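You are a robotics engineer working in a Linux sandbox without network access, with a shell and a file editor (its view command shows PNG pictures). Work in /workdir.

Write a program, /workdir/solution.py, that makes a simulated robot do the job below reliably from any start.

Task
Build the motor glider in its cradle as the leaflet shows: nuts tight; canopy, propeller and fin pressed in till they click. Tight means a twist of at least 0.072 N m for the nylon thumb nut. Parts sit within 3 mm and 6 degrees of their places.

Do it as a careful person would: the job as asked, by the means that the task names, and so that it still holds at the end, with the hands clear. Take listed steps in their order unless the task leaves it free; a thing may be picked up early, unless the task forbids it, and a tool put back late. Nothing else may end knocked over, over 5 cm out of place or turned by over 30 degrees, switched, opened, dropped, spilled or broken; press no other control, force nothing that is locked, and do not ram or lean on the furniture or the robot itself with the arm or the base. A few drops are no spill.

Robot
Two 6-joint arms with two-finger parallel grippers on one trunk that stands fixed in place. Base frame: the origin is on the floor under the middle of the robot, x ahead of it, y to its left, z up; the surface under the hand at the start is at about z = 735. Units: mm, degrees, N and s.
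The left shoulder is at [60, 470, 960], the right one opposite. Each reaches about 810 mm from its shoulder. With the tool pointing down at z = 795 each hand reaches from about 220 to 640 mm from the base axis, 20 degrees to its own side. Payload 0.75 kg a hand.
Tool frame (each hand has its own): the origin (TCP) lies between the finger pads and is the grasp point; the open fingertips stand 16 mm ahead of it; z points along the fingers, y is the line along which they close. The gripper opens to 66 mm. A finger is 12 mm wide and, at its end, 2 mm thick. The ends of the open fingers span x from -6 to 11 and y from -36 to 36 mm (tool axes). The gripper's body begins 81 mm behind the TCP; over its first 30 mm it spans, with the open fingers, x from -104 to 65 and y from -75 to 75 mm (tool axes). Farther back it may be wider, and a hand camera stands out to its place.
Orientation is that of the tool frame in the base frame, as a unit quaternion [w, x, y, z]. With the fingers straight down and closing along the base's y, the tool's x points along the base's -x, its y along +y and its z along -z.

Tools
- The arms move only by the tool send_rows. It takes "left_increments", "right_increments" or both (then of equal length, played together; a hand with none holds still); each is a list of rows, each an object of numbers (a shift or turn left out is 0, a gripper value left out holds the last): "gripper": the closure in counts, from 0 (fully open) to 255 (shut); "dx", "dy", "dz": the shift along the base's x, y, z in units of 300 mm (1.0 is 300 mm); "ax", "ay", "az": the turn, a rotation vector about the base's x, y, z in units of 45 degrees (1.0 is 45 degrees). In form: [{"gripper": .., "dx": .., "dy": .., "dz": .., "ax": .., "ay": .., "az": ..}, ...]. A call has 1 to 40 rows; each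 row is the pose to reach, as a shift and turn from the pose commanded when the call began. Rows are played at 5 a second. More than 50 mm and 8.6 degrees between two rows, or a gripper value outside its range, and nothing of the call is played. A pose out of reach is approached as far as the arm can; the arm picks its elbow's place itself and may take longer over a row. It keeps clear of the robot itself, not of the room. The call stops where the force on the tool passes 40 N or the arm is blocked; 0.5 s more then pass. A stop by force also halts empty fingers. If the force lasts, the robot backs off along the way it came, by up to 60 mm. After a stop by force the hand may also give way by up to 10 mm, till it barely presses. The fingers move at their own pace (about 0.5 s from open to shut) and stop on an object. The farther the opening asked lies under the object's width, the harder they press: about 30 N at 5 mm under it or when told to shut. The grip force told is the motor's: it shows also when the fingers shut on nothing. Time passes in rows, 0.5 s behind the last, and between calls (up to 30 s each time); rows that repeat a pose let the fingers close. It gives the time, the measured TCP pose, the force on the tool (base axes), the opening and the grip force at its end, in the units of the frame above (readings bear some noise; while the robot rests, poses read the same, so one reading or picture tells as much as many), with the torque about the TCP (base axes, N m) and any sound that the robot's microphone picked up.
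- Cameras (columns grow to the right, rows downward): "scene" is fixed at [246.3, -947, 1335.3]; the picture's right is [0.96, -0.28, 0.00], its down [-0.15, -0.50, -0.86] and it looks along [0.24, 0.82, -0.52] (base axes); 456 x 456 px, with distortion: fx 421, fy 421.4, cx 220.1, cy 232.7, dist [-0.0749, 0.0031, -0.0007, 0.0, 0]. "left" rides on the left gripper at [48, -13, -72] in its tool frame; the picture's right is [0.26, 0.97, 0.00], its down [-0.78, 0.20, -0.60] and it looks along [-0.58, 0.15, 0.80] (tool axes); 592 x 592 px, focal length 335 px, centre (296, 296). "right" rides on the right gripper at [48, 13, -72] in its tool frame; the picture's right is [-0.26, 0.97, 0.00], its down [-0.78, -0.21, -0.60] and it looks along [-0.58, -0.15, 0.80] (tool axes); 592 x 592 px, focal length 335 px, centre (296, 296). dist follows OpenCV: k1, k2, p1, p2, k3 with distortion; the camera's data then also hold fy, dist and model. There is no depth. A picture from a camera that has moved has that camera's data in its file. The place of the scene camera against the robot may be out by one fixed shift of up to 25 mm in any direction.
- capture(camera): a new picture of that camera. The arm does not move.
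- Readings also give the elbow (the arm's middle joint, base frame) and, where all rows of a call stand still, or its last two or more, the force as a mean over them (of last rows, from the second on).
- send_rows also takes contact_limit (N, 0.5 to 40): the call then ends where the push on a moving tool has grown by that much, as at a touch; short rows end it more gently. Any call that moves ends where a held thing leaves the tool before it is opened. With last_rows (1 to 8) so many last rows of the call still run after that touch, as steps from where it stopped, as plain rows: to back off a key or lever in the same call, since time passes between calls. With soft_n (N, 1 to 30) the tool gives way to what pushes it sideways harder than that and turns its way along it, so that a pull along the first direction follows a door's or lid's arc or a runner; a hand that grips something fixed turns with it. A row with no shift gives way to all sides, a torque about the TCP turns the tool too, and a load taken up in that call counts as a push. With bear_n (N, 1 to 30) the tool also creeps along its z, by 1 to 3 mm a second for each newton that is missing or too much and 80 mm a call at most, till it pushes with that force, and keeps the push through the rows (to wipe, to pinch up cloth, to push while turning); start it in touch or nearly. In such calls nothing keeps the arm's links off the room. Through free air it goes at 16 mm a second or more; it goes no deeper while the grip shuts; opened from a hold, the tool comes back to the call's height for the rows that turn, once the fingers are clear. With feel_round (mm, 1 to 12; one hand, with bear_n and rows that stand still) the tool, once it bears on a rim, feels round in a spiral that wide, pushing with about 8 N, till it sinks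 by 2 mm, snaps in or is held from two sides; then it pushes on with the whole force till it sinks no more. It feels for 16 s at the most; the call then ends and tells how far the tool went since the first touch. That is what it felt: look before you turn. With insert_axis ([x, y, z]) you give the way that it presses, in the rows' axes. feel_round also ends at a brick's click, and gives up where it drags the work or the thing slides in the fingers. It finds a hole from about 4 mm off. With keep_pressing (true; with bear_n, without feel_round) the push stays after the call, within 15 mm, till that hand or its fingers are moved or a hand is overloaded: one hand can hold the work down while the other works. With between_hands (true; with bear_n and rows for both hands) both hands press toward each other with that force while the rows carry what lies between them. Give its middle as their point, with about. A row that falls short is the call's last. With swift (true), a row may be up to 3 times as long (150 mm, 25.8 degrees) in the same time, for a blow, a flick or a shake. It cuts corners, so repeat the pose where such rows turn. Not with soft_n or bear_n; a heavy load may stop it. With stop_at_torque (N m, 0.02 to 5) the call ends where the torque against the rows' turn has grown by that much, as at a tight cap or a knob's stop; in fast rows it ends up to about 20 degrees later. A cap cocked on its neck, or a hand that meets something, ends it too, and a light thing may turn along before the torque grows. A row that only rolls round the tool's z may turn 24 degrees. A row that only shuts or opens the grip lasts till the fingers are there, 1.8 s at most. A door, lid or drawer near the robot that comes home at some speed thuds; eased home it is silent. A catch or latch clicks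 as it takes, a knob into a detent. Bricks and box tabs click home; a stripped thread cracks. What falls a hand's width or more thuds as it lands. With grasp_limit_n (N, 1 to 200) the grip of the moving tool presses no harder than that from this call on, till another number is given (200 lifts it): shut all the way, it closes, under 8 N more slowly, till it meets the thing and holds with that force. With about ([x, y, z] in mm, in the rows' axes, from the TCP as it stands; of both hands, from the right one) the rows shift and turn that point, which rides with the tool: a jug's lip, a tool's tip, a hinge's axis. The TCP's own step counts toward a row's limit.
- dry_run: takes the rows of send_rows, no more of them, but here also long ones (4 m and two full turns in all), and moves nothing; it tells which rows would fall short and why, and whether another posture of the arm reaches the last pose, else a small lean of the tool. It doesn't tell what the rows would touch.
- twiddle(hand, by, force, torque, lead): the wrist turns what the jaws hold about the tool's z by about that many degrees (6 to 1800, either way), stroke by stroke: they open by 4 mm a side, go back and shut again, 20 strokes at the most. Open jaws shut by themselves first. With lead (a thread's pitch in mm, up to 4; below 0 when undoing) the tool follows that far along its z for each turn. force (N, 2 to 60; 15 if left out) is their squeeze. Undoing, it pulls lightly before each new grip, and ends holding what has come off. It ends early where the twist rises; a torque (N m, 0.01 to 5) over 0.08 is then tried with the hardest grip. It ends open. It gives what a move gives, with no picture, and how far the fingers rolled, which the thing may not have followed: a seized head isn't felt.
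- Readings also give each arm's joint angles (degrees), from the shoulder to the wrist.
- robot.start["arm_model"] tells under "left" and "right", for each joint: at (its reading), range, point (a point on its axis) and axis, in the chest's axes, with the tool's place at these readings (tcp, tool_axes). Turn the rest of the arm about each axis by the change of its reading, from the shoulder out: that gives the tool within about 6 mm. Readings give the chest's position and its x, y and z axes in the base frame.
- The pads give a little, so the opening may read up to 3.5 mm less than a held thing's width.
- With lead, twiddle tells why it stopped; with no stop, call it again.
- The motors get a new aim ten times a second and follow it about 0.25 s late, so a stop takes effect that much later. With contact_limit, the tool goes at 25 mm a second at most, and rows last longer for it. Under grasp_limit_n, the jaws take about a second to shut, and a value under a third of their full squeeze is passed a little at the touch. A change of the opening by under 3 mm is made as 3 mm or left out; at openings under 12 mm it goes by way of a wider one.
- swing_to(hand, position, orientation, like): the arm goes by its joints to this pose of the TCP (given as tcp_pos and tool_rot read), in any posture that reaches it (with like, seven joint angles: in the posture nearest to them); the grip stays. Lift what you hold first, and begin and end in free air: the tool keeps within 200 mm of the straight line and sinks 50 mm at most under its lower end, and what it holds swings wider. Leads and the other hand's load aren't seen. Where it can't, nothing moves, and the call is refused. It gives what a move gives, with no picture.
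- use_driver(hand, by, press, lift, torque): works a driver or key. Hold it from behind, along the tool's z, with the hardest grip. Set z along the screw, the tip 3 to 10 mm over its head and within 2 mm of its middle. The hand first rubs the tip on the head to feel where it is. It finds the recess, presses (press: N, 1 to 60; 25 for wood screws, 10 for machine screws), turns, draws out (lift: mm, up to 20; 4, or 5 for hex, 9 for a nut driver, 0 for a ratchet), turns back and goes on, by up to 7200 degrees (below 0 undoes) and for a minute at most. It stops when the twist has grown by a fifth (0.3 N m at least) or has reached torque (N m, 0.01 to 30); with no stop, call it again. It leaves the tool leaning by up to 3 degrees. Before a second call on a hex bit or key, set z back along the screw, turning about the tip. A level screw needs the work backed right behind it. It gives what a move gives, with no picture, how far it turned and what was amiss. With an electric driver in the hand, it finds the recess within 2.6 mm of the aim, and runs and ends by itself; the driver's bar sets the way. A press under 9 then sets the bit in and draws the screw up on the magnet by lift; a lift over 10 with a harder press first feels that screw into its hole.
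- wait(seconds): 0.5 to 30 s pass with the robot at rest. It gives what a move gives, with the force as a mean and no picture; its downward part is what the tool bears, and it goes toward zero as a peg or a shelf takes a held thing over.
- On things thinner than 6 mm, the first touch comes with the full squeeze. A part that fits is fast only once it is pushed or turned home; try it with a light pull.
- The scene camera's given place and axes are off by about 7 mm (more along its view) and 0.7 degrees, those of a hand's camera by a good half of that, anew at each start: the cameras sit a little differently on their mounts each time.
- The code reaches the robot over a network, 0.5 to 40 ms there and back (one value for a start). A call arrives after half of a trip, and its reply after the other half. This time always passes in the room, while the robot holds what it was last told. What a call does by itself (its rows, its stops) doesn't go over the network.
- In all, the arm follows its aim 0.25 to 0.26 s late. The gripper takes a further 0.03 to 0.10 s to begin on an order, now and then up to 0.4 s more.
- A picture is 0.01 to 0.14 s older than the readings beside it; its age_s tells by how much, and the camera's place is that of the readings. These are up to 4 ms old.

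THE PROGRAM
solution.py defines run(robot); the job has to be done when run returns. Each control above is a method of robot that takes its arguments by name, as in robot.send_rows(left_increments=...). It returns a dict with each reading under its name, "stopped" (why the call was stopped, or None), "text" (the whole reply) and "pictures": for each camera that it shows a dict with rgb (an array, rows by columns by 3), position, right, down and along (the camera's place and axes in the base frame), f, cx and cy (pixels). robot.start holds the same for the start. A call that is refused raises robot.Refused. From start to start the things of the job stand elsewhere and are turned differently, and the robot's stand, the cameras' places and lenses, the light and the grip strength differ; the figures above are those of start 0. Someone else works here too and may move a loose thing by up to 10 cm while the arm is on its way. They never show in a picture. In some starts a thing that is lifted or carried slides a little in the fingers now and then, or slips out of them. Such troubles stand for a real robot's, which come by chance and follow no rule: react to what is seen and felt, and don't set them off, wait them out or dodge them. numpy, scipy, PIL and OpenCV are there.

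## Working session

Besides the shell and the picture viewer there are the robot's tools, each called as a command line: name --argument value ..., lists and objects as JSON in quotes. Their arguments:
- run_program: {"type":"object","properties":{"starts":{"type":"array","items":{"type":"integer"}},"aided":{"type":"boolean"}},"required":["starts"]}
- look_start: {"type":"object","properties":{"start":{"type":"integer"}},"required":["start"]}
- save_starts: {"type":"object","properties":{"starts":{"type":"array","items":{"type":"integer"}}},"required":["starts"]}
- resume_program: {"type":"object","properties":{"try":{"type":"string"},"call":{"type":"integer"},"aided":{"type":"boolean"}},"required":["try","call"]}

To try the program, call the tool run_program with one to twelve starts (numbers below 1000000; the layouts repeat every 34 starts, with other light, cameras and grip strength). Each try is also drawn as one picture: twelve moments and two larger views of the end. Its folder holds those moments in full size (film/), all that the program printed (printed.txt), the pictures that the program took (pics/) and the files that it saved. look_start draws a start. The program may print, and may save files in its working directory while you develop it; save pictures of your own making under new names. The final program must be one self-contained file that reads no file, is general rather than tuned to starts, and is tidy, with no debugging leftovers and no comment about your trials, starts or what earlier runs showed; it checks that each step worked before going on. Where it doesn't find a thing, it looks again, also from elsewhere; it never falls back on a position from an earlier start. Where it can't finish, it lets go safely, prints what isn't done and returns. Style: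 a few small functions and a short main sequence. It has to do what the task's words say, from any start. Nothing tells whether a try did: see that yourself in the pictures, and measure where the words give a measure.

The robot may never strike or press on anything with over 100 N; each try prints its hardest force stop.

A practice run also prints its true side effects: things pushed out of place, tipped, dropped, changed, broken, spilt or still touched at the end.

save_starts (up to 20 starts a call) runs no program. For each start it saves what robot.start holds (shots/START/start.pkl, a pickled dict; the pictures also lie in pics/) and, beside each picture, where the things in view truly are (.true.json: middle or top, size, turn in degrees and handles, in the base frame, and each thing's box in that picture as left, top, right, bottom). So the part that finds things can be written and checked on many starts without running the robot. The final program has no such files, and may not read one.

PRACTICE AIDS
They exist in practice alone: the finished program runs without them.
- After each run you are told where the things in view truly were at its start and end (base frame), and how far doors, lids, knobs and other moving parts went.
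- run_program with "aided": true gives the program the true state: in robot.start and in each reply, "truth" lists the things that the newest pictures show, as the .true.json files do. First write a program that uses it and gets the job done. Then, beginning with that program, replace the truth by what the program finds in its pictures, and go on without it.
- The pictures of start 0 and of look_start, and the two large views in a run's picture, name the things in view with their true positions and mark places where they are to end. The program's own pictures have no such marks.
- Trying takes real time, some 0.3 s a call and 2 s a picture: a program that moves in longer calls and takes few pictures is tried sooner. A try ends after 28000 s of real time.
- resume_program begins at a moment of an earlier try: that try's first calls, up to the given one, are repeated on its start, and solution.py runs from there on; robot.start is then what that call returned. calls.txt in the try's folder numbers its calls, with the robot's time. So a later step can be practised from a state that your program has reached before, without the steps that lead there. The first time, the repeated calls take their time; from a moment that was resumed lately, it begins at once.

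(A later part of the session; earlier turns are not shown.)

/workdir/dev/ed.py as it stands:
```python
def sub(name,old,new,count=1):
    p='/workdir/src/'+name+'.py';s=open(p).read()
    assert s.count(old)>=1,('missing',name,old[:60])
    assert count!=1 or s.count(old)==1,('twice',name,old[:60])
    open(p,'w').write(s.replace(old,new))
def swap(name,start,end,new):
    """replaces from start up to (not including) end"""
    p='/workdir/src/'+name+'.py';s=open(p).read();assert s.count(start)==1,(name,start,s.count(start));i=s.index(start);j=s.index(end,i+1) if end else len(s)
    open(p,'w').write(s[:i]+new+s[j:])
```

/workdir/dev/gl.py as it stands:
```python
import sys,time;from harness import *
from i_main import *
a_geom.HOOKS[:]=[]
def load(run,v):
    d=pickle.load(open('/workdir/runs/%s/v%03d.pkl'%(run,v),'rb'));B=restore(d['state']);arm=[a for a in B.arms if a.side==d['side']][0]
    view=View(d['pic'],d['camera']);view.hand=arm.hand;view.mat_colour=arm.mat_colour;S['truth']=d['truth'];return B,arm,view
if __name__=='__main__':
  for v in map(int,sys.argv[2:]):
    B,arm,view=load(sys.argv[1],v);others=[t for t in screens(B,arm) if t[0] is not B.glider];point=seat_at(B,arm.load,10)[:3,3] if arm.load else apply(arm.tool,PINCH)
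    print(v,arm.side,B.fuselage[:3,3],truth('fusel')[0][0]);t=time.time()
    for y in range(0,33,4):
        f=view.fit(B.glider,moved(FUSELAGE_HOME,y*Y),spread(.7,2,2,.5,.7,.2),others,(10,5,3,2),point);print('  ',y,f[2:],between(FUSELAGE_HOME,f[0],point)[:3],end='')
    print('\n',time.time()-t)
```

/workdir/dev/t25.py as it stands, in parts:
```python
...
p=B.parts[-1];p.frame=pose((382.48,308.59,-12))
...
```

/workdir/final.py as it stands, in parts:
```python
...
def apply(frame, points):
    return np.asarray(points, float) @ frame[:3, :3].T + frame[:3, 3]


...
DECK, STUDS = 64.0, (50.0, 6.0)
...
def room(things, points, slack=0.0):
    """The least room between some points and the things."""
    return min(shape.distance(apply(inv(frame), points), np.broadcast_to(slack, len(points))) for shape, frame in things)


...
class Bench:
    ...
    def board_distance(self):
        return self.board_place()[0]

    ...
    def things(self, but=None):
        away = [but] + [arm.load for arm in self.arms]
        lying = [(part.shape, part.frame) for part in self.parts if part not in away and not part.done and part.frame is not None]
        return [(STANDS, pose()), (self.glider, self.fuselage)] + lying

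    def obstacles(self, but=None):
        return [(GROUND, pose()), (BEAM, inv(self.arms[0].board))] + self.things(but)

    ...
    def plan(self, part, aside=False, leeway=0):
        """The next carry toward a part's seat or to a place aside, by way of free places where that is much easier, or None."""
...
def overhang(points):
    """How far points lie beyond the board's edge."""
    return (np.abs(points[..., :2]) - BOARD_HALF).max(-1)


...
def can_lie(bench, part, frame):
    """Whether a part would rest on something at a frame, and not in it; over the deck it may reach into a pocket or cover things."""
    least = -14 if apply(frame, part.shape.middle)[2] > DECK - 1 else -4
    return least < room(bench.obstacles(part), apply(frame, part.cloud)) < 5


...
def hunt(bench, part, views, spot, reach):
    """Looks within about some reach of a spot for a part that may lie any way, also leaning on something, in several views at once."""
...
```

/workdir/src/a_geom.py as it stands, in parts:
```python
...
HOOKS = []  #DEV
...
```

```bash
cd /workdir; sed -n 248,286p src/g_find.py; cat src/f_plan.py
```

```text
    """Looks within about some reach of a spot for a part that may lie any way, also leaning on something, in several views at once."""
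    seen = np.array([view.lookup(cv2.blur(evidence(bench, view, next(iter(part.coats))), (5, 5)), SPACE) for view in views])
    best = np.argsort(norm(SPACE - spot, axis=1) / reach - seen.sum(0) / np.sqrt(np.abs(seen).sum(0) + 1))[:int(len(part.cloud) ** 0.5)]
    views = [views[index] for index in np.argsort(-np.maximum(seen[:, best], 0).sum(1))[:5]]
    found = []
    for match, frame in colour_search(bench, part, views, SPACE[best], [] if seat_near(bench, part, spot) is None else wedged(bench, part)):
        middle, doubt, counts = apply(frame, part.shape.middle), spread(3, 3, 3, 5, 5, 5), {}
        for view, reaches in [(view, reaches) for reaches in ((8, 4, 2), (3, 2)) for view in views]:
            fit = view.fit(part.shape, frame, doubt + spread(*6 * [0.4]), bench.things(part) + [view.hand], reaches, middle)
            counts[view] = fit[2:]
            if fit[2] > 0.4 * fit[3]:
                frame, doubt = fit[:2]
        eyes = [view.camera[:3, 3] - middle for view, (agree, expected) in counts.items() if agree > max(15, 0.55 * expected)]
        share = quality((0, 0, *np.sum(list(counts.values()), 0)))
        sure = share > 0.6 and max((angle(a, b) for a, b in itertools.combinations(eyes, 2)), default=0) > 15
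        fair = match > -0.02 and can_lie(bench, part, frame)
        note('hunt', part.name, match, share, len(eyes), fair, apply(frame, part.shape.middle), frame[2, :3])  #DEV
        found.append(Hint((0.5 * match + share + 0.03 * frame[2, 2]) * fair, frame, sure and fair, part, middle))
    return max(found, key=lambda hint: hint.score)


def spot_parts(bench, arm, view, earlier, hints):
    """Looks in a view for the parts whose places are not known, the bigger ones first, and adds what it sees to the hints.

    Once a part is certain to be at a spot, the best reading of that spot tells how it lies.
    """
    passed = set()
    for part in sorted(bench.parts, key=lambda part: -np.prod(part.shape.high - part.shape.low)):
        if part.frame is not None or part.name in passed or (part.home is not None and measure(bench, arm, view, part, part.home, 0.8)):
            continue
        found = [Hint(*recognise(bench, arm, view, part, patch, earlier), part, spot) for patch, spot in sightings(bench, arm, view, part)]
        hints += found
        [note('hint', part.name, hint.score, apply(hint.frame, part.shape.middle), hint.frame[2, :3], hint.sure) for hint in found if hint.score]  #DEV
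        if sure := max((hint for hint in found if hint.sure), key=lambda hint: hint.score, default=None):
            same = [hint for hint in hints if hint.frame is not None and hint.part.name == part.name and norm(apply(hint.frame - sure.frame, part.shape.middle)) < 12]
            part.frame = max(same, key=lambda hint: hint.score + 0.05 * (hint is sure)).frame
            note('spotted', part.name, sure.score, apply(part.frame, part.shape.middle), part.frame[2, :3])  #DEV
        else:
            passed.add(part.name)
from e_kit import *  #DEV


# ---------------------------------------------------------------- planning

Carry = collections.namedtuple('Carry', 'arm grip start take gap end last')


def room(things, points, slack=0.0):
    """The least room between some points and the things."""
    return min(shape.distance(apply(inv(frame), points), np.broadcast_to(slack, len(points))) for shape, frame in things)


def assembled(parts):
    """The fuselage with these parts in their seats."""
    shapes = [FUSELAGE] + [part.shape.at(part.seat) for part in parts]
    return Shape([solid for shape in shapes for solid in shape.solids], [mark for shape in shapes for mark in shape.marks])


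class Bench:
    """The arms and what is known of the things on the table."""

    def __init__(self, robot):
        self.robot, self.sounds = robot, {}
        self.arms = [Arm(robot, side, self.sounds) for side in ('left', 'right')]
        self.parts, self.glider, self.fuselage, self.board_home, self.upset = kit(), FUSELAGE, FUSELAGE_HOME, None, 0

    def other(self, arm):
        return self.arms[arm is self.arms[0]]

    def free(self):
        return [arm for arm in self.arms if arm.load is None]

    def board_place(self):
        return np.mean([arm.board[:3, 3] for arm in self.arms], 0)

    def board_distance(self):
        return self.board_place()[0]

    def set_done(self, part, done):
        part.done = done
        self.glider = assembled([part for part in self.parts if part.done])

    def unsnapped(self):
        """How many of the parts that have clicked in were heard to pop out again."""
        return sum(part.clicked for part in self.parts) - sum(self.sounds.values())

    def things(self, but=None):
        away = [but] + [arm.load for arm in self.arms]
        lying = [(part.shape, part.frame) for part in self.parts if part not in away and not part.done and part.frame is not None]
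        return [(STANDS, pose()), (self.glider, self.fuselage)] + lying

    def obstacles(self, but=None):
        return [(GROUND, pose()), (BEAM, inv(self.arms[0].board))] + self.things(but)

    def landmarks(self):
        """The big things by which the board is known."""
        shapes = [shape.at(frame) for shape, frame in self.things() if shape is self.glider or shape is WING]
        return Shape([solid for shape in shapes for solid in shape.solids], [MAT] + shapes[0].marks[:3])

    def opening(self, part, frame, hold, width, leeway=0):
        """How far the fingers can open to come down round a part that lies at a frame, or None.

        They touch nothing, or graze loose parts by no more than the leeway, and the stands and the glider by less.
        """
        things, tool = self.obstacles(part), frame @ hold
        for gap in np.minimum(width + np.array([1.5, 22, 14, 10, 7]), 66):
            (points, slack), wide = hand_cloud(gap), gap > width + 2
            points, lifts = apply(tool, points), (6, 14, 24, 36) if wide else ()
            points, slack = np.vstack([points] + [points[::3] + lift * Z for lift in lifts]), np.r_[slack, np.tile(slack[::3], len(lifts))]
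            free = all(room([thing], points, slack) > max(gap - width, 5) / 10 - leeway * share
                       for thing, share in zip(things, itertools.chain((0, 0, 0.4, 0.4), itertools.repeat(1))))
            if not wide and not free:
                break
            if wide and free and (part.foam or room([(part.shape, frame)], points) > 2 - leeway / 3):
                return gap
        return None

    def headroom(self, points, but=None):
        """How far some points have to be lifted to be well clear of the things."""
        return next((lift for lift in range(0, 84, 6) if room(self.things(but), points + lift * Z) > 12), 84)

    def way_out(self, arm):
        """The least shift that takes a part just gripped from under whatever overhangs it."""
        points, things = apply(arm.tool, arm.cloud(arm.gap)) + 4 * Z, self.things()
        least = min(room(things, points), 2) - 1
        for shift in sorted(corners(*2 * [np.arange(-42, 43, 6)], [0]), key=norm):
            if all(room(things, points + shift + lift * Z) > 1.5 for lift in range(arm.load.depth + 4, 80, 10)):
                if all(room(things, points + share * shift) > least for share in (0.25, 0.5, 0.75, 1)):
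                    return shift
        return np.zeros(3)

    def hold_costs(self, part, frames, way=Z, skew=(0, 0)):
        """How awkward each grip is for each arm with the part at each frame; inf where it is out of reach."""
        tools = askew(np.asarray(frames)[:, None] @ part.grips, *skew)
        leans = np.degrees(np.arccos(np.clip(-tools[..., 2, 2], -1, 1)))
        fair = leans < np.where(tools[..., 2, 0] > 0, 46, 56)
        costs = np.full((len(frames), len(self.arms), len(part.grips)), np.inf, 'f4')
        for index, arm in enumerate(self.arms):
            strains = [strain(arm.joints_at(pose(way * height) @ tools[fair])) for height in (0, part.depth + 8)]
            costs[:, index][fair] = (leans[fair] / 25) ** 2 + np.maximum(*strains)
        return costs + part.costs + norm(skew) / 3

    def spots(self, part, beyond):
        """Free places for putting a part down, that far from the board's middle line or more, and how crowded each is."""
        half = norm(part.shape.high - part.shape.low) / 2
        places = corners(np.arange(-145, 130, 15), [y for y in range(-420, 421, 30) if abs(y) >= beyond], [0])
        things = self.things(part) + [(assembled(self.parts), self.fuselage)]
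        free = np.min([solid.distance(apply(inv(frame), places + lift * Z)) for shape, frame in things for solid in shape.solids
                       for lift in (8, 50, 90)], 0)
        free = np.minimum(np.minimum(free, 70), (BOARD_HALF - np.abs(places[:, :2])).min(1) + 8) - half
        chosen = []
        for index in np.argsort(-free):
            if free[index] > 6 and all(norm(places[index] - places[other]) > 70 for other in chosen):
                chosen.append(index)
        return places[chosen], 25 / (free[chosen] + 10)

    def lays(self, part, rests, beyond=0):
        """Frames in which a part could be put down, and how crowded each is."""
        places, crowded = self.spots(part, beyond)
        frames = [pose(place, turn * Z) @ rest for place in places for turn in range(0, 360, 30) for rest in rests]
        return np.reshape(frames, (-1, 4, 4)), np.repeat(crowded, 12 * len(rests))

    def stops(self, part, rests, beyond=0):
        """Frames in which a part could be put down, and the costs of holding it there."""
        frames, crowded = self.lays(part, rests, beyond)
        return frames, self.hold_costs(part, frames) + crowded[:, None, None]

    def chain(self, part, takes, goals, stops=None, leeway=0):
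        """The cheapest way to one of the goals, with up to two stops: its cost and its first carry, or None.

        Takes are the ways to pick the part up, as (frame, skew) with the costs of each grip; those found blocked are struck out.
        """
        (starts, first), ends = takes, len(goals[0])
        frames, costs = goals if stops is None else map(np.concatenate, zip(goals, stops))
        free = functools.cache(lambda node, grip: self.opening(part, frames[node], part.grips[grip], part.widths[grip]))
        while True:
            onward, stages = np.where(np.arange(len(frames)) < ends, 0, np.inf), []
            for _ in range(3):
                totals = costs + onward[:, None, None]
                stages.append((totals.argmin(0), costs + totals.min(0)))
                onward = np.minimum(onward, stages[-1][1].min((1, 2)) + 4)
            totals = first + totals.min(0)
            for start, arm, grip in zip(*np.unravel_index(np.argsort(totals, None)[:np.isfinite(totals).sum()], totals.shape)):
                frame, skew = starts[start]
                take = inv(frame) @ askew(frame @ part.grips[grip], *skew)
                if gap := self.opening(part, frame, take, part.widths[grip], leeway):
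                    break
                first[start, :, grip] = np.inf
            else:
                return None
            node = stages.pop()[0][arm, grip]
            carry, needs = Carry(self.arms[arm], grip, frame, take, gap, frames[node], node < ends), [(node, grip)]
            while node >= ends:
                targets, finish = stages.pop()
                hold = np.unravel_index(finish[node].argmin(), finish[node].shape)
                needs += [(node, hold[1]), (targets[hold], hold[1])]
                node = targets[hold]
            blocked = [need for need in needs if not free(*need)]
            if not blocked:
                return totals[start, arm, grip], carry
            for node, grip in blocked:
                costs[node, :, grip] = np.inf

    def takes(self, part, skews=SKEWS):
        frames = part.frame @ part.twins
        return [(frame, skew) for skew in skews for frame in frames], np.concatenate([self.hold_costs(part, frames, Z, skew) for skew in skews])

    def seats(self, part):
        frames = self.fuselage @ pose(part.drops * part.depth * Z) @ part.seat @ part.twins
        return frames, 2 * self.hold_costs(part, frames, part.way)

    def plan(self, part, aside=False, leeway=0):
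        """The next carry toward a part's seat or to a place aside, by way of free places where that is much easier, or None."""
        takes, goals = self.takes(part), self.stops(part, part.steady[:1], 270) if aside else self.seats(part)
        best = self.chain(part, takes, goals, None, leeway)
        for rests, fair in ((part.steady[:1], 8), (part.steady, 1000)):
            if best is None or (best[0] > fair and (part.home is None or part.upset)):
                best = self.chain(part, takes, goals, self.stops(part, rests), leeway)

    def stays_in_reach(self, part):
        """Whether a part will still be easy to take when the parts before it have been built in."""
        before = self.parts[:self.parts.index(part)]
        glider, self.glider = self.glider, assembled(before)
        cost, carry = self.chain(part, self.takes(part, SKEWS[:1]), self.seats(part)) or (np.inf, None)
        self.glider = glider
        if cost > 9:
            return False
        hand, coming = apply(carry.start @ carry.take, hand_cloud(carry.gap)[0]), [other for other in before if not other.done]
        return all(room([(other.shape, self.fuselage @ other.seat)], hand + lift * Z) > 14 for other in coming for lift in range(0, 91, 15))

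    def route(self, arm, goal, gap):
        """Joint angles that lead to the goal's, over whatever is in the way."""
        points = arm.cloud(gap)

        def clearance(joints):
            return room(self.obstacles(), apply(arm.tool_at(joints), points))

        def needed(joints):
            return min(20, *(spare + norm(arm.tool_at(joints)[:3, 3] - place) / 5 for place, spare in ends))

        ends = [(arm.tool_at(joints)[:3, 3], clearance(joints) - 1) for joints in (arm.joints, goal)]
        for lift in (0, 4, 8, 14, 22, 32):
            up = np.array([0, -lift, 0, 0, 0, 0])
            path = [arm.joints + up, goal + up, goal] if lift else [goal]
            over = subdivided([arm.joints + up, goal + up], 15, 6)
            if all(clearance(joints) > (20 if lift else needed(joints)) for joints in over):
                break
        return path

    def travel(self, arm, goal, gap=None):
        """Takes a hand to a pose in free air; the other hand makes way first."""
        other = self.other(arm)
        if other.aim is None and min(norm((other.tool - tool)[:2, 3]) for tool in np.linspace(arm.tool, goal, 6)) < 400:
            self.park(other)
        joints = np.clip(arm.joints_at(goal), LOWEST - 4, HIGHEST + 4)
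        arm.follow(self.route(arm, joints, arm.gap if gap is None else max(gap, arm.gap)), gap)

    def park(self, *arms):
        for arm in arms:
            if not arm.parked:
                arm.follow(self.route(arm, arm.rest, 66), 66 if arm.load is None else None)
```

```bash
cd /workdir; cat src/h_job.py | head -300
```

```text
from g_find import *  #DEV


# ---------------------------------------------------------------- taking and putting down

def rehearse(arm, goal, straight, way=Z):
    """Practises an approach short of its end, until the hand arrives on the mark."""
    for attempt in range(4):
        arm.close_in(goal, straight, way)
        miss = arm.miss(goal, apply(goal, PINCH))
        note('rehearsed', miss)  #DEV
        if norm(miss[:3]) < 2.5:
            break


def arrive(arm, goal, straight, way=Z):
    """Comes to a pose, again if the hand ends off the mark."""
    for attempt in range(6):
        arm.close_in(goal, straight, way)
        miss = arm.miss(goal, apply(goal, PINCH))
        note('arrived', miss, arm.force)  #DEV
        if norm(miss[:3]) < 1.6 + 0.4 * attempt:
            return
        if miss[:3] @ way > 3 and arm.force @ way > 7:
            break
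    raise Trouble('the hand does not get there')


def approach(bench, arm, part, hold, gap):
    """Brings the open hand over a part and makes sure that the grip still suits how it lies; gives the height to come down from."""
    tool = part.frame @ hold
    pinch, points = apply(tool, PINCH), apply(part.frame, part.cloud)
    rise = points[norm((points - pinch)[:, :2], axis=1) < 45, 2].max() - pinch[2] + 6
    rise = max(rise, bench.headroom(apply(tool, hand_cloud(gap)[0]), part))
    bench.travel(arm, pose((rise + 10) * Z) @ tool @ pose(-25 * Z), gap)
    view = arm.look()
    if not measure(bench, arm, view, part, part.frame) and len(view.samples(part.shape, part.frame, screens(bench, arm, part))[0]) > 20:
        part.lose(pinch)
        raise Trouble(f'the {part.name} is not where it was')
    if norm(between(tool, part.frame @ hold, pinch)) > 6 and not bench.opening(part, part.frame, hold, part.widths[part.grip], 1.5):
        raise Trouble(f'the {part.name} needs another grip')
    return rise


def take(bench, arm, part, hold, rise):
    """Grips a part with the tool at a pose in the part's frame; it lines up with the fingers in the grip planned."""
    width = part.widths[part.grip]
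    rehearse(arm, pose((rise + 2) * Z) @ part.frame @ hold, min(rise, 18))
    measure(bench, arm, arm.look(), part, part.frame)
    arrive(arm, part.frame @ hold, rise)
    arm.grip(0, 7 if part.foam and width > 10 else 200)
    arm.step([np.zeros(6)] * 2)
    arm.load, arm.hold, arm.width = part, inv(arm.tool) @ part.frame, width
    note('gripped', arm.gap, arm.squeeze, width, between(hold, inv(arm.hold))[:3], arm.force)  #DEV
    if not arm.holds():
        raise Trouble(f'the {part.name} was missed')
    arm.hold[1, 3] -= apply(arm.hold @ hold, PINCH)[1]
    skew = rotvec(inv(part.grips[part.grip]) @ hold)
    measure_load(bench, arm, arm.look(), spread(2, 1, 1, 2, 1, 3), np.linspace(skew, 0 * skew, 1 + round(norm(skew) / 6)))


def pull(bench, arm, shift):
    """Draws the held part away and tells whether it has come free; if it sticks or the glider comes along, takes it back."""
    start = arm.tool
    on_glider = room([(bench.glider, bench.fuselage)], apply(start @ arm.hold, arm.load.cloud)) < 4
    arm.glide(pose(shift) @ start)
    if arm.force[2] < -7 or (on_glider and comes_along(bench, arm, (arm.tool - start)[:3, 3])):
        arm.glide(pose(-shift) @ arm.tool)
        return False
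    return True


def lift(bench, arm):
    """Raises the part just gripped clear of the things round it."""
    part, shift, start = arm.load, bench.way_out(arm), arm.tool
    height = max(part.depth + 15, bench.headroom(apply(start, arm.cloud(arm.gap)) + shift)) + 8
    note('lift', shift, height)  #DEV
    for step in [5 * Z, 5 * Z + shift] if shift.any() else []:
        arm.glide(pose(step) @ start)
    if not pull(bench, arm, height * Z + shift + (start - arm.tool)[:3, 3]):
        part.fast = seat_near(bench, part, apply(start, PINCH)) is not None and apply(start, PINCH)[2] > 45
        raise Trouble(f'the {part.name} does not come free')
    part.source, part.frame = part.frame if apply(start, PINCH)[2] < 45 else part.source, None


def release(bench, arm):
    """Opens the fingers, slowly where foam has to spring back, and draws them clear."""
    part = arm.load
    part.frame, arm.load = arm.tool @ arm.hold, None
    gap = bench.opening(part, part.frame, inv(arm.hold), arm.width) or arm.width + 7
    if part.foam and arm.gap < arm.width - 4:
        arm.step([np.zeros(6)] * 12, np.linspace(arm.gap, arm.width + 3.5, 12))
    arm.grip(gap)
    arm.glide(pose(35 * Z) @ arm.tool)


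def look_at_load(bench, arm, doubt):
    view = arm.look()
    if not arm.holds():
        raise Trouble(f'the {arm.load.name} has slipped out')
    measure_load(bench, arm, view, doubt)
    return view


def put_down(bench, arm, frame):
    """Sets the held part down on the board."""
    part = arm.load
    bench.travel(arm, pose(40 * Z) @ frame @ inv(arm.hold))
    look_at_load(bench, arm, spread(0.7, 0.3, 0.7, 0.3, 1, 0.3))
    goal = frame @ inv(arm.hold)
    rehearse(arm, pose(12 * Z) @ goal, 12)
    part.frame = frame
    arm.close_in(pose(-Z) @ goal, 12)
    arm.push(goal, -Z, frame[:3, 3], 2)
    arm.relax()
    release(bench, arm)
    part.frame = moved(frame, (part.frame - frame)[:3, 3] * (1, 1, 0))


def unload(bench, arm):
    """Puts the held part back in its holder or, if it has none or the grip doesn't suit that, on the handiest free place."""
    part = arm.load
    frames = np.array([part.source, *bench.lays(part, part.steady)[0]])
    tools = frames @ inv(arm.hold)
    costs = strain(arm.joints_at(tools)) + 10 * tools[:, 2, 2] - 2 * frames[:, 2, 2]
    costs[0] += 4 if part.home is None or part.upset else -4
    suits = (frame for frame in frames[np.argsort(costs)[:40]] if bench.opening(part, frame, inv(arm.hold), arm.width, 2))
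    put_down(bench, arm, next(suits, part.source))


# ---------------------------------------------------------------- seating

def seat_at(bench, part, height):
    return bench.fuselage @ pose(part.way * (part.thread + height)) @ part.seat


def holding(bench, arm, height):
    """The tool's pose with the held part that far out of its seat."""
    return seat_at(bench, arm.load, height) @ inv(arm.hold) @ pose(arm.load.bias)


def drop_height(arm):
    """From how far over its seat the held part is let go, for it and the fingertips to clear the pins."""
    return arm.load.depth + 0.5 + max(-apply(inv(arm.hold), PINCH)[2], 0)


def offset(bench, arm):
    """How far the held part is out of its seat, and how far beside it."""
    shift = between(holding(bench, arm, 0) @ arm.hold, arm.tool @ arm.hold)[:3]
    return shift @ arm.load.way, shift - shift @ arm.load.way * arm.load.way


def check_load(bench, arm, slid, sunk):
    """Measures the held part and the glider from where the hand is; tells whether the glider is seen."""
    view = look_at_load(bench, arm, spread(0.7, 0.3, 0.7, 0.5, 2, 0.3))
    seen = measure_glider(bench, arm, view, seat_at(bench, arm.load, arm.load.depth)[:3, 3], slid, sunk)
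    note('offset', *offset(bench, arm), rotvec(arm.tool @ arm.hold @ inv(seat_at(bench, arm.load, 0))))  #DEV
    return seen > 0.6


def peephole(bench, arm):
    """A pose near the seat in which the held part hides little of it."""
    part, mouth, choices = arm.load, seat_at(bench, arm.load, arm.load.depth)[:3, 3], []
    for shift in ((0, 0, 25), (-30, 0, 25), (30, 0, 25), (0, -45, 30), (0, 45, 30), (0, 70, 25), (-65, 0, 25), (65, 0, 25)):
        tool = pose(shift) @ holding(bench, arm, part.depth + 5)
        view = View.planned(tool @ arm.mount)
        points, tangents, _ = view.samples(bench.glider, bench.fuselage, [(part.shape, tool @ arm.hold), (fingers(arm.gap), tool)])
        weights = 1 / (1 + (norm(apply(bench.fuselage, points) - mouth, axis=1) / 60) ** 2)
        free = room(bench.obstacles(), apply(tool @ arm.hold, part.cloud)) > 10
        choices.append((min(*(weights @ tangents[:, :2] ** 2), 12) - norm(shift) / 15 + 100 * free - min(strain(arm.joints_at(tool)), 50), tool))
    return max(choices, key=lambda choice: choice[0])[1]


def hover(bench, arm):
    """Measures the seat, and brings the held part in front of it."""
    part = arm.load
    bench.travel(arm, peephole(bench, arm))
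    if not check_load(bench, arm, 3, 0.3) or astray(bench, 15):
        settle(bench)
        bench.travel(arm, peephole(bench, arm))
        check_load(bench, arm, 3, 0.3)
    tool = holding(bench, arm, drop_height(arm) if part.drops else 0 if part.clicks else 2)
    if room(bench.obstacles(), apply(tool, hand_cloud(arm.gap)[0])) < -2 or strain(arm.joints_at(tool), 6) == np.inf:
        part.shun()
        raise Trouble(f'the {part.name} sits badly in the fingers')
    if not part.way @ Z and bench.other(arm).aim is None:
        hold_board(bench, bench.other(arm))
    rehearse(arm, holding(bench, arm, part.depth + 7), 12, part.way)
    if not check_load(bench, arm, 0.3, 0.3) and part.name == 'fin':
        raise Trouble('the slot for the fin is not seen')


def tipped(bench, arm):
    """By how many degrees the held part is turned from its seat."""
    return norm(rotvec(inv(seat_at(bench, arm.load, 0)) @ arm.tool @ arm.hold)[:2 if arm.load.thread else 3])


def shove(bench, arm, height, force, allowance=(0, 0, 0)):
    """Pushes the held part to a height over its seat. A click is its own only if it is about there."""
    part = arm.load
    arm.push(pose(allowance) @ holding(bench, arm, height), -force * part.way, seat_at(bench, part, height)[:3, 3], 2)
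    part.clicked |= bool(part.clicks and arm.clicked and offset(bench, arm)[0] < 6)


def follows(bench, arm, height):
    """Pushes the held part lightly to a height over its seat; tells whether it goes there without tipping in the fingers."""
    shove(bench, arm, height, 1)
    check_load(bench, arm, 1, 2)
    return offset(bench, arm)[0] < height + 4.5 and tipped(bench, arm) < 9


def enter(bench, arm, dither):
    """Offers the held part to its seat and that much to either side; tells whether it went in instead of meeting the rim.

    The fin would bring the tailplane out with it, so it counts as in once its tab has caught at all.
    """
    part, allowance, snags = arm.load, np.zeros(3), arm.load.name == 'fin'
    past = min(7, 0.65 * part.depth)
    height = part.depth - past
    for side in (0, 1, -1):
        arm.close_in(pose(allowance + side * dither) @ holding(bench, arm, height), past + 11, part.way)
        out, aside = offset(bench, arm)
        note('peck', out - height, aside, arm.force)  #DEV
        if out < height + 3 or side < 0 or snags:
            seen = check_load(bench, arm, 1, 2)
            out, aside = offset(bench, arm)
            if tipped(bench, arm) > 7 or (snags and not seen):
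                break
            if out < part.depth - (1.6 if snags else past / 2) and norm(aside) < (2.5 if height < 10 else 1.7):
                return height < 10 or follows(bench, arm, height - 5)
        aside -= side * dither
        allowance = aside * (1 - 1.2 / max(norm(aside), 2)) + (out - height) * part.way
    return False


def poise(bench, arm):
    """Brings the held part exactly over its seat, to drop in when it is let go; tells whether it is there."""
    height, allowance = drop_height(arm), np.zeros(3)
    for attempt in range(14):
        arm.close_in(pose(allowance) @ holding(bench, arm, height), 8, pause=7)
        out, aside = offset(bench, arm)
        note('poise', out, aside, arm.force)  #DEV
        allowance = 0.4 * aside
        if norm(aside) < 0.5 + attempt / 25 and out < height + 1:
            return True
    return False


def press(bench, arm):
    """Pushes the held part home, lightly or harder and harder until it clicks; tells whether it got there."""
    part, allowance = arm.load, np.zeros(3)
    for force in np.arange(0.3, 11 if part.name == 'canopy' else 21, 2.5) if part.clicks else [2]:
        shove(bench, arm, 0, force, allowance)
        out, aside = offset(bench, arm)
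        allowance -= 0.7 * aside
        note('push', force, out, aside, arm.force)  #DEV
        if part.clicked or norm(aside) > 5 or out * part.way[2] < -6:
            break
    arm.relax()
    return part.clicked or (part.way @ Z and -6 < out < 2.5)


def fingertip(point, lean, azimuth=0):
    """The pose of the shut fingers at a point, leaning away from the robot."""
    turn = rot(azimuth * Z) @ rot((180 - lean) * Y)
    return pose(point - turn @ PINCH, turn)


def touch(bench, arm, tool):
    """Brings the shut fingers down to a pose."""
    bench.travel(arm, pose(40 * Z) @ tool, 0)
    arm.look()
    rehearse(arm, pose(15 * Z) @ tool, 10)
    arm.close_in(tool, 15)


def handiest(bench, point, rather_left=0):
    """The arm that comes down on a point most upright, the left one being allowed that much more lean, and its pose there."""
    choices = []
    for arm, lean, skew in itertools.product(bench.free(), range(0, 36, 2), (0, -25, 25)):
        tool = fingertip(point, lean, arm.joints_at(fingertip(point, 0))[0] + skew)
        cost = lean + abs(skew) / 5 + 2 * strain(arm.joints_at(pose(20 * Z) @ tool))
        choices.append((cost - rather_left * (arm.side == 'left'), arm, tool))
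    return min(choices, key=lambda choice: choice[0])[1:]


def tamp(bench, point, forces, start=None):
    """Presses the shut fingers on a point, coming from a start, with these forces in turn; gives the arm and whether it has clicked."""
    arm, tool = handiest(bench, point)
    touch(bench, arm, pose(Z + (0 if start is None else start - point)) @ tool)
    for force in forces:
        arm.push(tool, -force * Z, point, 2 if start is None else 8)
        note('tamp', force, arm.miss(tool, point)[:3], arm.force)  #DEV
        if (clicked := arm.clicked) or norm(arm.miss(tool, point)[:2]) > 6:
            break
    withdraw(arm)
    arm.grip(66)
    return arm, clicked
```

```bash
cd /workdir; sed -n 301,524p src/h_job.py; cat src/i_main.py
```

```text
def withdraw(arm):
    arm.relax()
    arm.glide(pose(40 * Z) @ arm.tool)


# ---------------------------------------------------------------- the glider in its cradle

def astray(bench, slack):
    """Whether the glider has rolled, or slid by more than the slack."""
    return abs(bench.fuselage[2, 0]) > 0.06 or abs(bench.fuselage[1, 3]) > slack


def roll_back(bench):
    """Rights the glider by pressing on its high side, between the studs."""
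    crown = np.array([13 * np.sign(bench.fuselage[2, 0]), np.mean(STUDS), 80])
    crown[2] += 9 * any(part.done for part in bench.parts if part.name == 'wing')
    tamp(bench, apply(moved(FUSELAGE_HOME, bench.fuselage[1, 3] * Y), crown), [5], apply(bench.fuselage, crown))


def slide_back(bench):
    """Draws the glider to the stop behind its tail, by its front stud."""
    stud = np.array([0, STUDS[0], 94.5])
    arm, tool = handiest(bench, apply(bench.fuselage, stud))
    bench.travel(arm, pose(30 * Z) @ tool, 30)
    measure_glider(bench, arm, arm.look(), apply(tool, PINCH), 3, 0.3)
    point, slid = apply(bench.fuselage, stud), bench.fuselage[1, 3]
    tool = pose(point - apply(tool, PINCH)) @ tool
    rehearse(arm, pose(14 * Z) @ tool, 12)
    arrive(arm, tool, 14)
    arm.grip(0, 8)
    arm.push(pose(-slid * Y) @ arm.tool, -1.5 * np.sign(slid) * Y, point, 8)
    arm.relax()
    arm.grip(30)
    arm.glide(pose(35 * Z) @ arm.tool)
    note('slid back', slid)  #DEV
    bench.fuselage = FUSELAGE_HOME


def settle(bench):
    """Looks how the glider lies in its cradle, and sets it straight."""
    for arm in bench.free():
        if arm.aim is not None:
            withdraw(arm)
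    for attempt in range(4):
        find_glider(bench)
        if not astray(bench, 2):
            return
        (roll_back if astray(bench, np.inf) else slide_back)(bench)
    raise Trouble('the glider does not lie straight in its cradle')


# ---------------------------------------------------------------- the board

HANDY, NEAREST, LONGEST_PULL = 430, 385, 150
MIDDLE_POST = [((-13, 0, 38), 20, 40)]
END_HOLDERS = [((-10, 379, 3), 20, 10), ((-13, 145, 38), 20, 40)], [((-25, -285, 3), 32, 10), ((96, -385, 3), 30, 20)]


def take_hold(bench, arm, handles):
    """Grips the first free one of some fixtures of the board, each a point with a width and a lean; tells whether it has."""
    for point, width, lean in handles:
        tool, (cloud, slack) = fingertip(np.array(point), lean), hand_cloud(width + 20)
        way = -tool[:3, 2]
        if room(bench.obstacles()[1:], apply(tool, cloud), slack) > 1:
            bench.travel(arm, pose(50 * way + 15 * Z) @ tool, width + 20)
            arm.look()
            rehearse(arm, pose(25 * way) @ tool, 12, way)
            arrive(arm, tool, 25, way)
            arm.grip(0)
            note('handle', arm.side, arm.gap, arm.miss(tool, point))  #DEV
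            if abs(arm.gap - width) < 4:
                return True
            arm.glide(pose(45 * way) @ arm.tool, width + 20)
    return False


def haul(bench, arms, stroke, force):
    """Slides the board with the hands that hold it, each giving that force along x, and finds it again."""
    starts, rows = [arm.tool for arm in arms], {}
    shares = (1 - np.cos(np.pi * np.clip(np.arange(-4, 36) / 28, 0, 1))) / 2
    efforts = np.interp(np.arange(40), (-1, 4, 32, 37), (0, force, force, 0))
    for arm, start in zip(arms, starts):
        path = [pose(share * stroke) @ start for share in shares]
        aims = [arm.pushing(tool, effort * X, apply(tool, PINCH)) for tool, effort in zip(path, efforts)]
        rows[arm.side + '_increments'] = as_rows([between(tool_for(arm.joints), tool_for(aim)) for aim in aims])
        arm.aim = tool_for(aims[-1])
    reply = bench.robot.send_rows(**rows)
    for arm in arms:
        arm.read(reply)
        arm.aim = None if reply['stopped'] else arm.aim
    shift = np.mean([(arm.tool - start)[:3, 3] for arm, start in zip(arms, starts)], 0) * (1, 1, 0)
    note('stroke', [between(start, arm.tool) for arm, start in zip(arms, starts)], arms[0].force)  #DEV
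    for arm in bench.arms:
        arm.board_moved(shift)
    for arm in arms:
        arm.relax()
        arm.grip(arm.gap + 20)
        arm.glide(pose(-45 * arm.tool[:3, 2] + 10 * Z) @ arm.tool)
    for part in bench.parts:
        if part.frame is not None and apply(part.frame, part.cloud)[:, 2].min() < -3:
            part.lose(part.frame[:3, 3] - shift)
    bench.park(*arms[1:])
    for arm in bench.arms:
        find_bearings(bench, arm, 1)
    note('board', [arm.board[:3, 3] for arm in bench.arms], [heading(arm.board) for arm in bench.arms])  #DEV


def draw_board(bench, distance):
    """Draws the board nearer by the cradle's middle post; tells whether it has come."""
    arm, before = max(bench.arms, key=lambda arm: arm.joints_at(fingertip(MIDDLE_POST[0][0], 40))[2]), bench.board_distance()
    for attempt in range(3):
        if bench.board_distance() > distance + 16 + 18 * (distance == HANDY) and take_hold(bench, arm, MIDDLE_POST):
            haul(bench, [arm], (distance - bench.board_distance()) * (X - 0.1 * np.sign(arm.shoulder[1]) * Y), -11)
    return bench.board_distance() < before - 8


def return_board(bench):
    """Pushes the board back to where it stood, by the holders near its ends."""
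    for attempt in range(3):
        stroke = (bench.board_home - bench.board_place()) * (1, 1, 0)
        if norm(stroke) < 20:
            return
        bench.park(*bench.arms)
        arms = [arm for arm, handles in zip(bench.arms, END_HOLDERS) if take_hold(bench, arm, handles)]
        if arms:
            haul(bench, arms, stroke, 12 * unit(stroke)[0] / len(arms))
    raise Trouble('the board is not back in its place')


def hold_board(bench, arm):
    """Presses the board down with the shut fingers, so that it stays put under a push from the side."""
    cloud, slack = hand_cloud(0)
    tools = [fingertip(point, lean) for point in corners(np.arange(-30, 91, 15), np.arange(-390, -239, 15), [0]) for lean in (0, 10, 20)]
    for tool in sorted(tools, key=lambda tool: strain(arm.joints_at(tool)) + 5 * tool[2, 2]):
        if room(bench.things(), apply(tool, cloud), slack) > 15:
            touch(bench, arm, tool)
            arm.push(tool, -25 * Z, apply(tool, PINCH))
            return


# ---------------------------------------------------------------- the nuts

def about_tool(arm, turns):
    """Rows that roll the tool about its own z."""
    return np.outer(turns, np.r_[0, 0, 0, tool_for(arm.joints)[:3, 2]])


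def roll(arm, turns, gaps):
    """Opens the fingers and rolls the wrist through some angles, with a gap for each; gives the reason of a stop."""
    return arm.rows(about_tool(arm, np.r_[np.linspace(arm.joints[5], turns[0], 4), turns] - arm.joints[5]), 4 * [22] + gaps)


def straddle(bench, nut):
    """Brings the open fingertips down round a nut on its stud; gives the arm.

    Strokes draw the glider away from the arm's shoulder, and from the left that is against the stop behind its tail.
    """
    arm, tool = handiest(bench, seat_at(bench, nut, 3)[:3, 3], 40)
    bench.travel(arm, pose(30 * Z) @ tool, 24)
    inspect(bench, nut, arm)
    if not entered(bench, nut):
        raise Trouble('the nut is not on its stud')
    tool = pose((nut.frame[:3, 3] - apply(tool, PINCH - 0.4 * X)) * (1, 1, 0)) @ tool
    bench.travel(arm, pose(30 * Z) @ tool, 24)
    rehearse(arm, pose(14 * Z) @ tool, 12)
    arrive(arm, tool, 14)
    note('straddle', arm.side, angle(arm.tool[:3, 2], -Z), misfit(bench, nut), bench.fuselage[:3, 3])  #DEV
    return arm


def twist(arm, middle, gap=10, **options):
    """Gives the nut one firm stroke; tells whether it has held out against the torque at which that was to stop."""
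    roll(arm, 2 * [middle - 20], 2 * [gap])
    stopped = arm.rows(about_tool(arm, np.arange(5, 41, 5)), gap, **options)
    note('twist', options, 'torque' in stopped, arm.joints[5] - middle, -arm.moment @ tool_for(arm.joints)[:3, 2], arm.gap, arm.squeeze)  #DEV
    return 'torque' in stopped and 12.5 < arm.gap < 19


def run_down(arm, middle, height):
    """Spins a nut down from a height with light strokes, half a millimetre a batch; tells whether it has come to a stop."""
    stroke = np.linspace(-34, 34, 4)
    for batch in range(int(2 * max(height, 0)) + 6):
        if batch > 2 * height - 1 and twist(arm, middle, stop_at_torque=0.09):
            return True
        stopped = roll(arm, middle + np.tile(np.r_[-stroke, stroke], 5)[4:], (5 * (4 * [22] + 4 * [13]))[4:])
        note('strokes', arm.gap, arm.squeeze, apply(arm.tool, PINCH), arm.force)  #DEV
        if stopped or not 13.5 < arm.gap < 23:
            break
    return False


def clamp(arm, middle):
    """Twists a nut until it has twice held out against twice the torque asked for; tells whether it has.

    Weak fingers are shut farther. A stop turns the wrist back a little, so the last stroke runs to its end.
    """
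    stops, gap = 0, 10
    for _ in range(8):
        stops += twist(arm, middle, gap, stop_at_torque=0.14)
        if stops == 2 or not 12.5 < arm.gap < 19:
            break
        gap -= 1.5 * (arm.squeeze < 17 and gap > 6)
    twist(arm, middle, gap)
    return stops == 2


def tighten(bench, nut):
    """Runs a nut down until it stops, clamps it with a fresh grip and makes sure that it lies on the wing."""
    clamps = 0
    for attempt in range(10):
        arm, tight = straddle(bench, nut), False
        middle = arm.joints[5]
        if clamps:
            tight, clamps = clamp(arm, middle), clamps - 1
        elif run_down(arm, middle, misfit(bench, nut)[0]):
            clamps = 2
        arm.grip(24)
        roll(arm, [middle], [24])
        arm.glide(pose(35 * Z) @ arm.tool)
        if tight:
            inspect(bench, nut, arm)
            if is_home(bench, nut):
                return
    raise Trouble('the nut does not get tight')
from h_job import *  #DEV


# ---------------------------------------------------------------- the job

def plan_carry(bench, part, aside):
    """Finds a part and a way to carry it; if there is none, draws the board nearer or lets the fingers graze things."""
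    while True:
        search(bench, [part])
        if plan := bench.plan(part, aside):
            return plan
        nearer = max(bench.board_distance() - 45, NEAREST, bench.board_home[0] - LONGEST_PULL)
        if nearer > bench.board_distance() - 16 or not draw_board(bench, nearer):
            break
    if plan := bench.plan(part, aside, 2.5) or bench.plan(part, aside, 5):
        return plan
    part.lose(part.frame[:3, 3])
    raise Trouble(f'the {part.name} cannot be reached')


def carry(bench, part, aside=False):
    """Picks a part up. Gives the arm if its grip suits the seat; else puts the part where it can be taken better."""
    arm, part.grip, part.frame, hold, gap, goal, last = plan_carry(bench, part, aside)
    note('PLAN', part.name, arm.side, part.grip, last, angle((part.frame @ hold)[:3, 2], -Z), angle((goal @ part.grips[part.grip])[:3, 2], -Z), goal[:3, 3])  #DEV
    rise = approach(bench, arm, part, hold, gap)
    try:
        take(bench, arm, part, hold, rise)
    except Trouble:
        part.shun()
        raise
    lift(bench, arm)
    if last and not aside:
        part.seat = pose(part.seat[:3, 3], (inv(bench.fuselage) @ goal)[:3, :3])
        return arm
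    put_down(bench, arm, goal)
    return None


def keep_in_reach(bench, nut):
    """Moves a nut aside if the wing would be in the way of taking it."""
    for attempt in range(3):
        search(bench, [nut])
        if not bench.stays_in_reach(nut):
            carry(bench, nut, True)


def let_go(bench, arm):
    """Leaves the held part at its seat, and looks how it lies unless it has clicked."""
    part = arm.load
    release(bench, arm)
    if bench.other(arm).aim is not None:
        withdraw(bench.other(arm))
        bench.fuselage = FUSELAGE_HOME
    if not part.clicked:
        inspect(bench, part, arm)


def seat(bench, part):
    """Fetches a part and puts it in its seat."""
    arm = next(filter(None, (carry(bench, part) for _ in range(4))), None)
    if arm is None:
        raise Trouble(f'no good grip on the {part.name}')
    across = np.cross(part.way, X)
    for dither in (0 * X, 0 * X) if part.drops else 1.2 * np.array([0 * X, 0 * X, X, across, 0 * X]):
        hover(bench, arm)
        note('CP', 'over%d' % bench.parts.index(part))  #DEV
        if poise(bench, arm) if part.drops else enter(bench, arm, dither) and (part.thread or press(bench, arm)):
            return let_go(bench, arm)
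        arm.relax()
        if not pull(bench, arm, (part.depth + 14) * part.way):
            return let_go(bench, arm)
    part.shun()
    raise Trouble(f'the {part.name} does not go in')


def push_home(bench, part):
    """Presses a part that is in its seat all the way in."""
    if part.crown is not None:
        arm, clicked = tamp(bench, apply(seat_at(bench, part, 0), part.crown), np.arange(4, 17, 2.5) if part.clicks else [4])
        part.clicked |= clicked and part.clicks
        inspect(bench, part, arm)
    else:
        arm, part.grip, part.frame, hold, gap, *_ = plan_carry(bench, part, False)
        if not part.way @ Z:
            hold_board(bench, bench.other(arm))
        take(bench, arm, part, hold, approach(bench, arm, part, hold, gap))
        press(bench, arm)
        let_go(bench, arm)
    part.clicked |= part.clicks and is_flush(bench, part)


def install(bench, part):
    """Builds one part in, and makes sure of it."""
    search(bench, [part])
    if part.stuck or not (part.clicked or entered(bench, part)):
        part.stuck = False
        seat(bench, part)
    if part.thread and entered(bench, part):
        note('CP', 'on%d' % bench.parts.index(part))  #DEV
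        tighten(bench, part)
    elif entered(bench, part) and not is_home(bench, part):
        push_home(bench, part)
        part.stuck = not is_home(bench, part)
    if not is_home(bench, part):
        part.lose(seat_at(bench, part, 0)[:3, 3], True)
        raise Trouble(f'the {part.name} does not sit right')
    bench.set_done(part, True)
    note('CP', 'done%d' % bench.parts.index(part))  #DEV


def recheck(bench, part):
    """Looks at a part that was built in, presses it if it is one that clicks, and takes it off the list if it is not home."""
    bench.set_done(part, False)
    part.frame, part.clicked = bench.fuselage @ part.seat, False
    try:
        inspect(bench, part)
        if part.clicks and entered(bench, part):
            push_home(bench, part)
    finally:
        part.clicked |= bool(part.clicks and entered(bench, part) and misfit(bench, part)[0] < 3)
        bench.set_done(part, is_home(bench, part))


def secure(bench):
    """Presses the parts that click again while one was heard to pop out, and sets the glider straight if it has shifted."""
    for name in ('canopy', 'fin', 'propeller'):
        for part in bench.parts:
            if part.name == name and part.done and bench.unsnapped() > 0:
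                recheck(bench, part)
    if astray(bench, 2 if bench.parts[-1].done else 7):
        settle(bench)


def recover(bench):
    """Gets both hands empty and clear after something has gone wrong."""
    for arm in sorted(bench.arms, key=lambda arm: arm.load is not None):
        arm.relax()
        part, pinch = arm.load, apply(arm.tool, PINCH)
        if part is not None and (part.clicked or arm.holds() and (part.frame is not None or bench.upset > 3)):
            release(bench, arm)
        elif part is not None and arm.holds():
            arm.glide(pose((part.depth + 10) * part.way + 10 * Z) @ arm.tool)
            unload(bench, arm)
            if part.home is None:
                part.lose(part.frame[:3, 3], True)
        elif part is not None or pinch[2] < 130:
            arm.load = None
            arm.grip(min(max(arm.gap, arm.width if part else 0) + 8, 66))
            arm.glide(pose(45 * Z) @ arm.tool)
            if part is not None:
                part.lose(pinch, True)


def persist(bench, tries, task, *arguments):
    """Does a task, again after each mishap; tells whether it got done."""
    for attempt in range(tries):
        try:
            if bench.upset:
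                recover(bench)
            bench.upset = 0
            task(bench, *arguments)
            return True
        except Exception as trouble:
            print(f'{task.__name__}: {trouble}')
            note('TROUBLE', task.__name__, trouble if isinstance(trouble, Trouble) else __import__('traceback').format_exc())  #DEV
            bench.upset += 1
    return False


def next_part(bench):
    return next((part for part in bench.parts if not part.done), None)


def build(bench):
    """Builds the parts in, in the leaflet's order, as far as that works. After a mishap it checks what may have been upset."""
    while (part := next_part(bench)) and part.tries < 12:
        before, part.tries = bench.parts[bench.parts.index(part) - 1], part.tries + 1
        if part.name == 'propeller' and part.tries == 1:
            for nut in bench.parts[-2:]:
                persist(bench, 3, keep_in_reach, nut)
        if part.tries > 1:
            persist(bench, 1, settle)
            if before.done and not before.clicks and (before.drops or part.tries % 3 == 0):
                persist(bench, 1, recheck, before)
        if part is next_part(bench):
            persist(bench, 1, install, part)
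        persist(bench, 1, secure)


def park_both(bench):
    bench.park(*bench.arms)


def run(robot):
    bench, undone = Bench(robot), []
    if persist(bench, 3, wake):
        persist(bench, 3, draw_board, HANDY)
        note('CP', 'pulled')  #DEV
        persist(bench, 1, search, bench.parts)
        note('CP', 'found')  #DEV
        persist(bench, 1, settle)
        build(bench)
        undone += ['the board is not back in its place'] * (not persist(bench, 3, return_board))
        undone += ['the glider is not straight in its cradle'] * (not persist(bench, 2, settle))
        persist(bench, 2, secure)
    persist(bench, 3, park_both)
    undone += [f'the {part.name} is not built in' for part in bench.parts if not part.done] + ['a part has popped out'] * (bench.unsnapped() > 0)
    print(f"Not done: {'; '.join(undone)}" if undone else 'The glider is built.')
```

```bash
cd /workdir; cp -r src src_bak15; cd dev; python - <<'E'
from ed import *
sub('g_find','''    """Whether a part would rest on something at a frame, and not in it; over the deck it may reach into a pocket or cover things."""
    least = -14 if apply(frame, part.shape.middle)[2] > DECK - 1 else -4
''','''    """Whether a part would rest on something at a frame, and not in it.

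    Over the deck it may reach into a pocket or cover things, and the hollow canopy may straddle the board's edge.
    """
    middle = apply(frame, part.shape.middle)
    least = -14 if middle[2] > DECK - 1 else -11 if part.name == 'canopy' and abs(overhang(middle)) < 35 else -4
''')
E
cat > t27.py <<'E'
from gl import *
run='059_start301'
a_geom.HOOKS[:]=[]
for last,spot in ((24,(109,446,12)),(35,(109,446,12)),(101,(130,440,12))):
    first=11 if last<50 else 81
    B,arm,view=load(run,last+1);p=B.parts[4];p.frame=None
    views=[load(run,v)[2] for v in range(first,last+1)]
    a_geom.HOOKS[:]=[lambda *a:print('    ',*map(fmt,a[2:]))]
    h=hunt(B,p,views,np.array(spot),15);print(last,h.score,h.sure,h.spot,room(B.obstacles(p),apply(h.frame,p.cloud)), h.frame[2,:3], overhang(apply(h.frame,p.shape.middle)))
    a_geom.HOOKS[:]=[]
    p.frame=h.frame
    c=B.plan(p); print('plan',None if c is None else (c.arm.side,c.grip,c.gap,c.last), B.board_distance())
E
timeout 500 python t27.py; cat t25.py
```

```text
     0.78 0.62 3 True [108.93 450.51 6.45] [-0.2 0.08 0.98]
     0.78 0.63 3 True [108.95 450.56 6.39] [-0.21 0.09 0.97]
     0.78 0.64 3 True [108.82 450.15 7.68] [-0.22 0.11 0.97]
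     0.78 0.65 3 True [108.72 450.6 6.66] [-0.21 0.09 0.97]
     0.78 0.64 2 True [108.72 450.76 6.63] [-0.22 0.09 0.97]
     0.78 0.65 3 True [108.7 450.77 6.56] [-0.22 0.09 0.97]
24 1.0689663597451224 True [109.84 450.23   5.64] -5.784605507862681 [-0.22  0.09  0.97] 0.7733151724603431
plan ('left', np.int64(20), np.float64(64.0), np.True_) 429.7626491555616
     0.86 0.73 5 True [108.34 451.17 6.54] [-0.23 0.14 0.96]
     0.85 0.73 5 True [108.56 451.19 6.33] [-0.22 0.15 0.96]
     0.85 0.73 5 True [108.33 451.12 6.58] [-0.23 0.14 0.96]
     0.85 0.73 5 True [108.4 451.17 6.47] [-0.23 0.14 0.96]
     0.85 0.74 5 True [108.4 451.18 6.49] [-0.23 0.14 0.96]
     0.85 0.73 5 True [108.6 451.31 6.22] [-0.23 0.16 0.96]
35 1.1914500125209964 True [111.31 449.08   6.47] -5.925264136831643 [-0.23  0.14  0.96] 1.175427788178638
plan ('left', np.int64(20), np.float64(64.0), np.True_) 429.6866427143999
     0.92 0.68 5 True [132.99 445.15 5.92] [-0.18 0.14 0.97]
     0.92 0.64 5 True [132.31 445.57 5.83] [-0.21 0.15 0.97]
     0.92 0.65 5 True [132.63 445.9 6.09] [-0.24 0.13 0.96]
     0.92 0.69 5 True [132.91 445.15 5.89] [-0.17 0.13 0.98]
     0.92 0.66 5 True [132.74 445.14 5.72] [-0.18 0.15 0.97]
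     0.92 0.66 5 True [132.2 445.74 5.98] [-0.22 0.14 0.96]
101 1.1767870035175862 True [134.11 445.84   5.07] -5.999644203113175 [-0.17  0.13  0.98] -4.8511689733844605
plan ('left', np.int64(20), np.float64(64.0), np.True_) 400.0569747018061
from gl import *
B,arm,view=load('059_start310',157)
for p in B.parts[-2:]: print(p.frame is None, p.lost_at)
p=B.parts[-1];p.frame=pose((382.48,308.59,-12))
L=B.arms[0];print('board',L.board[:3,3], L.errors[:12])
st,c=B.takes(p)
print('finite',np.isfinite(c).sum(),c.min())
idx=np.argsort(c,None)[:6]
for s,a,g in zip(*np.unravel_index(idx,c.shape)):
    f,sk=st[s];take=inv(f)@askew(f@p.grips[g],*sk);t=f@take
    print(s,a,g,c[s,a,g],sk,angle(t[:3,2],-Z),L.joints_at(t),[B.opening(p,f,take,p.widths[g],l) for l in (0,2.5,5)])
t0=time.time();print(B.plan(p,False),B.plan(p,True),time.time()-t0)
for x in (330,345,355,365,375):
    p.frame=pose((x,308.59,-12));r=B.plan(p,False);print(x,r and (r.grip,r.last,angle((r.start@r.take)[:3,2],-Z),r.end[:3,3]))
```

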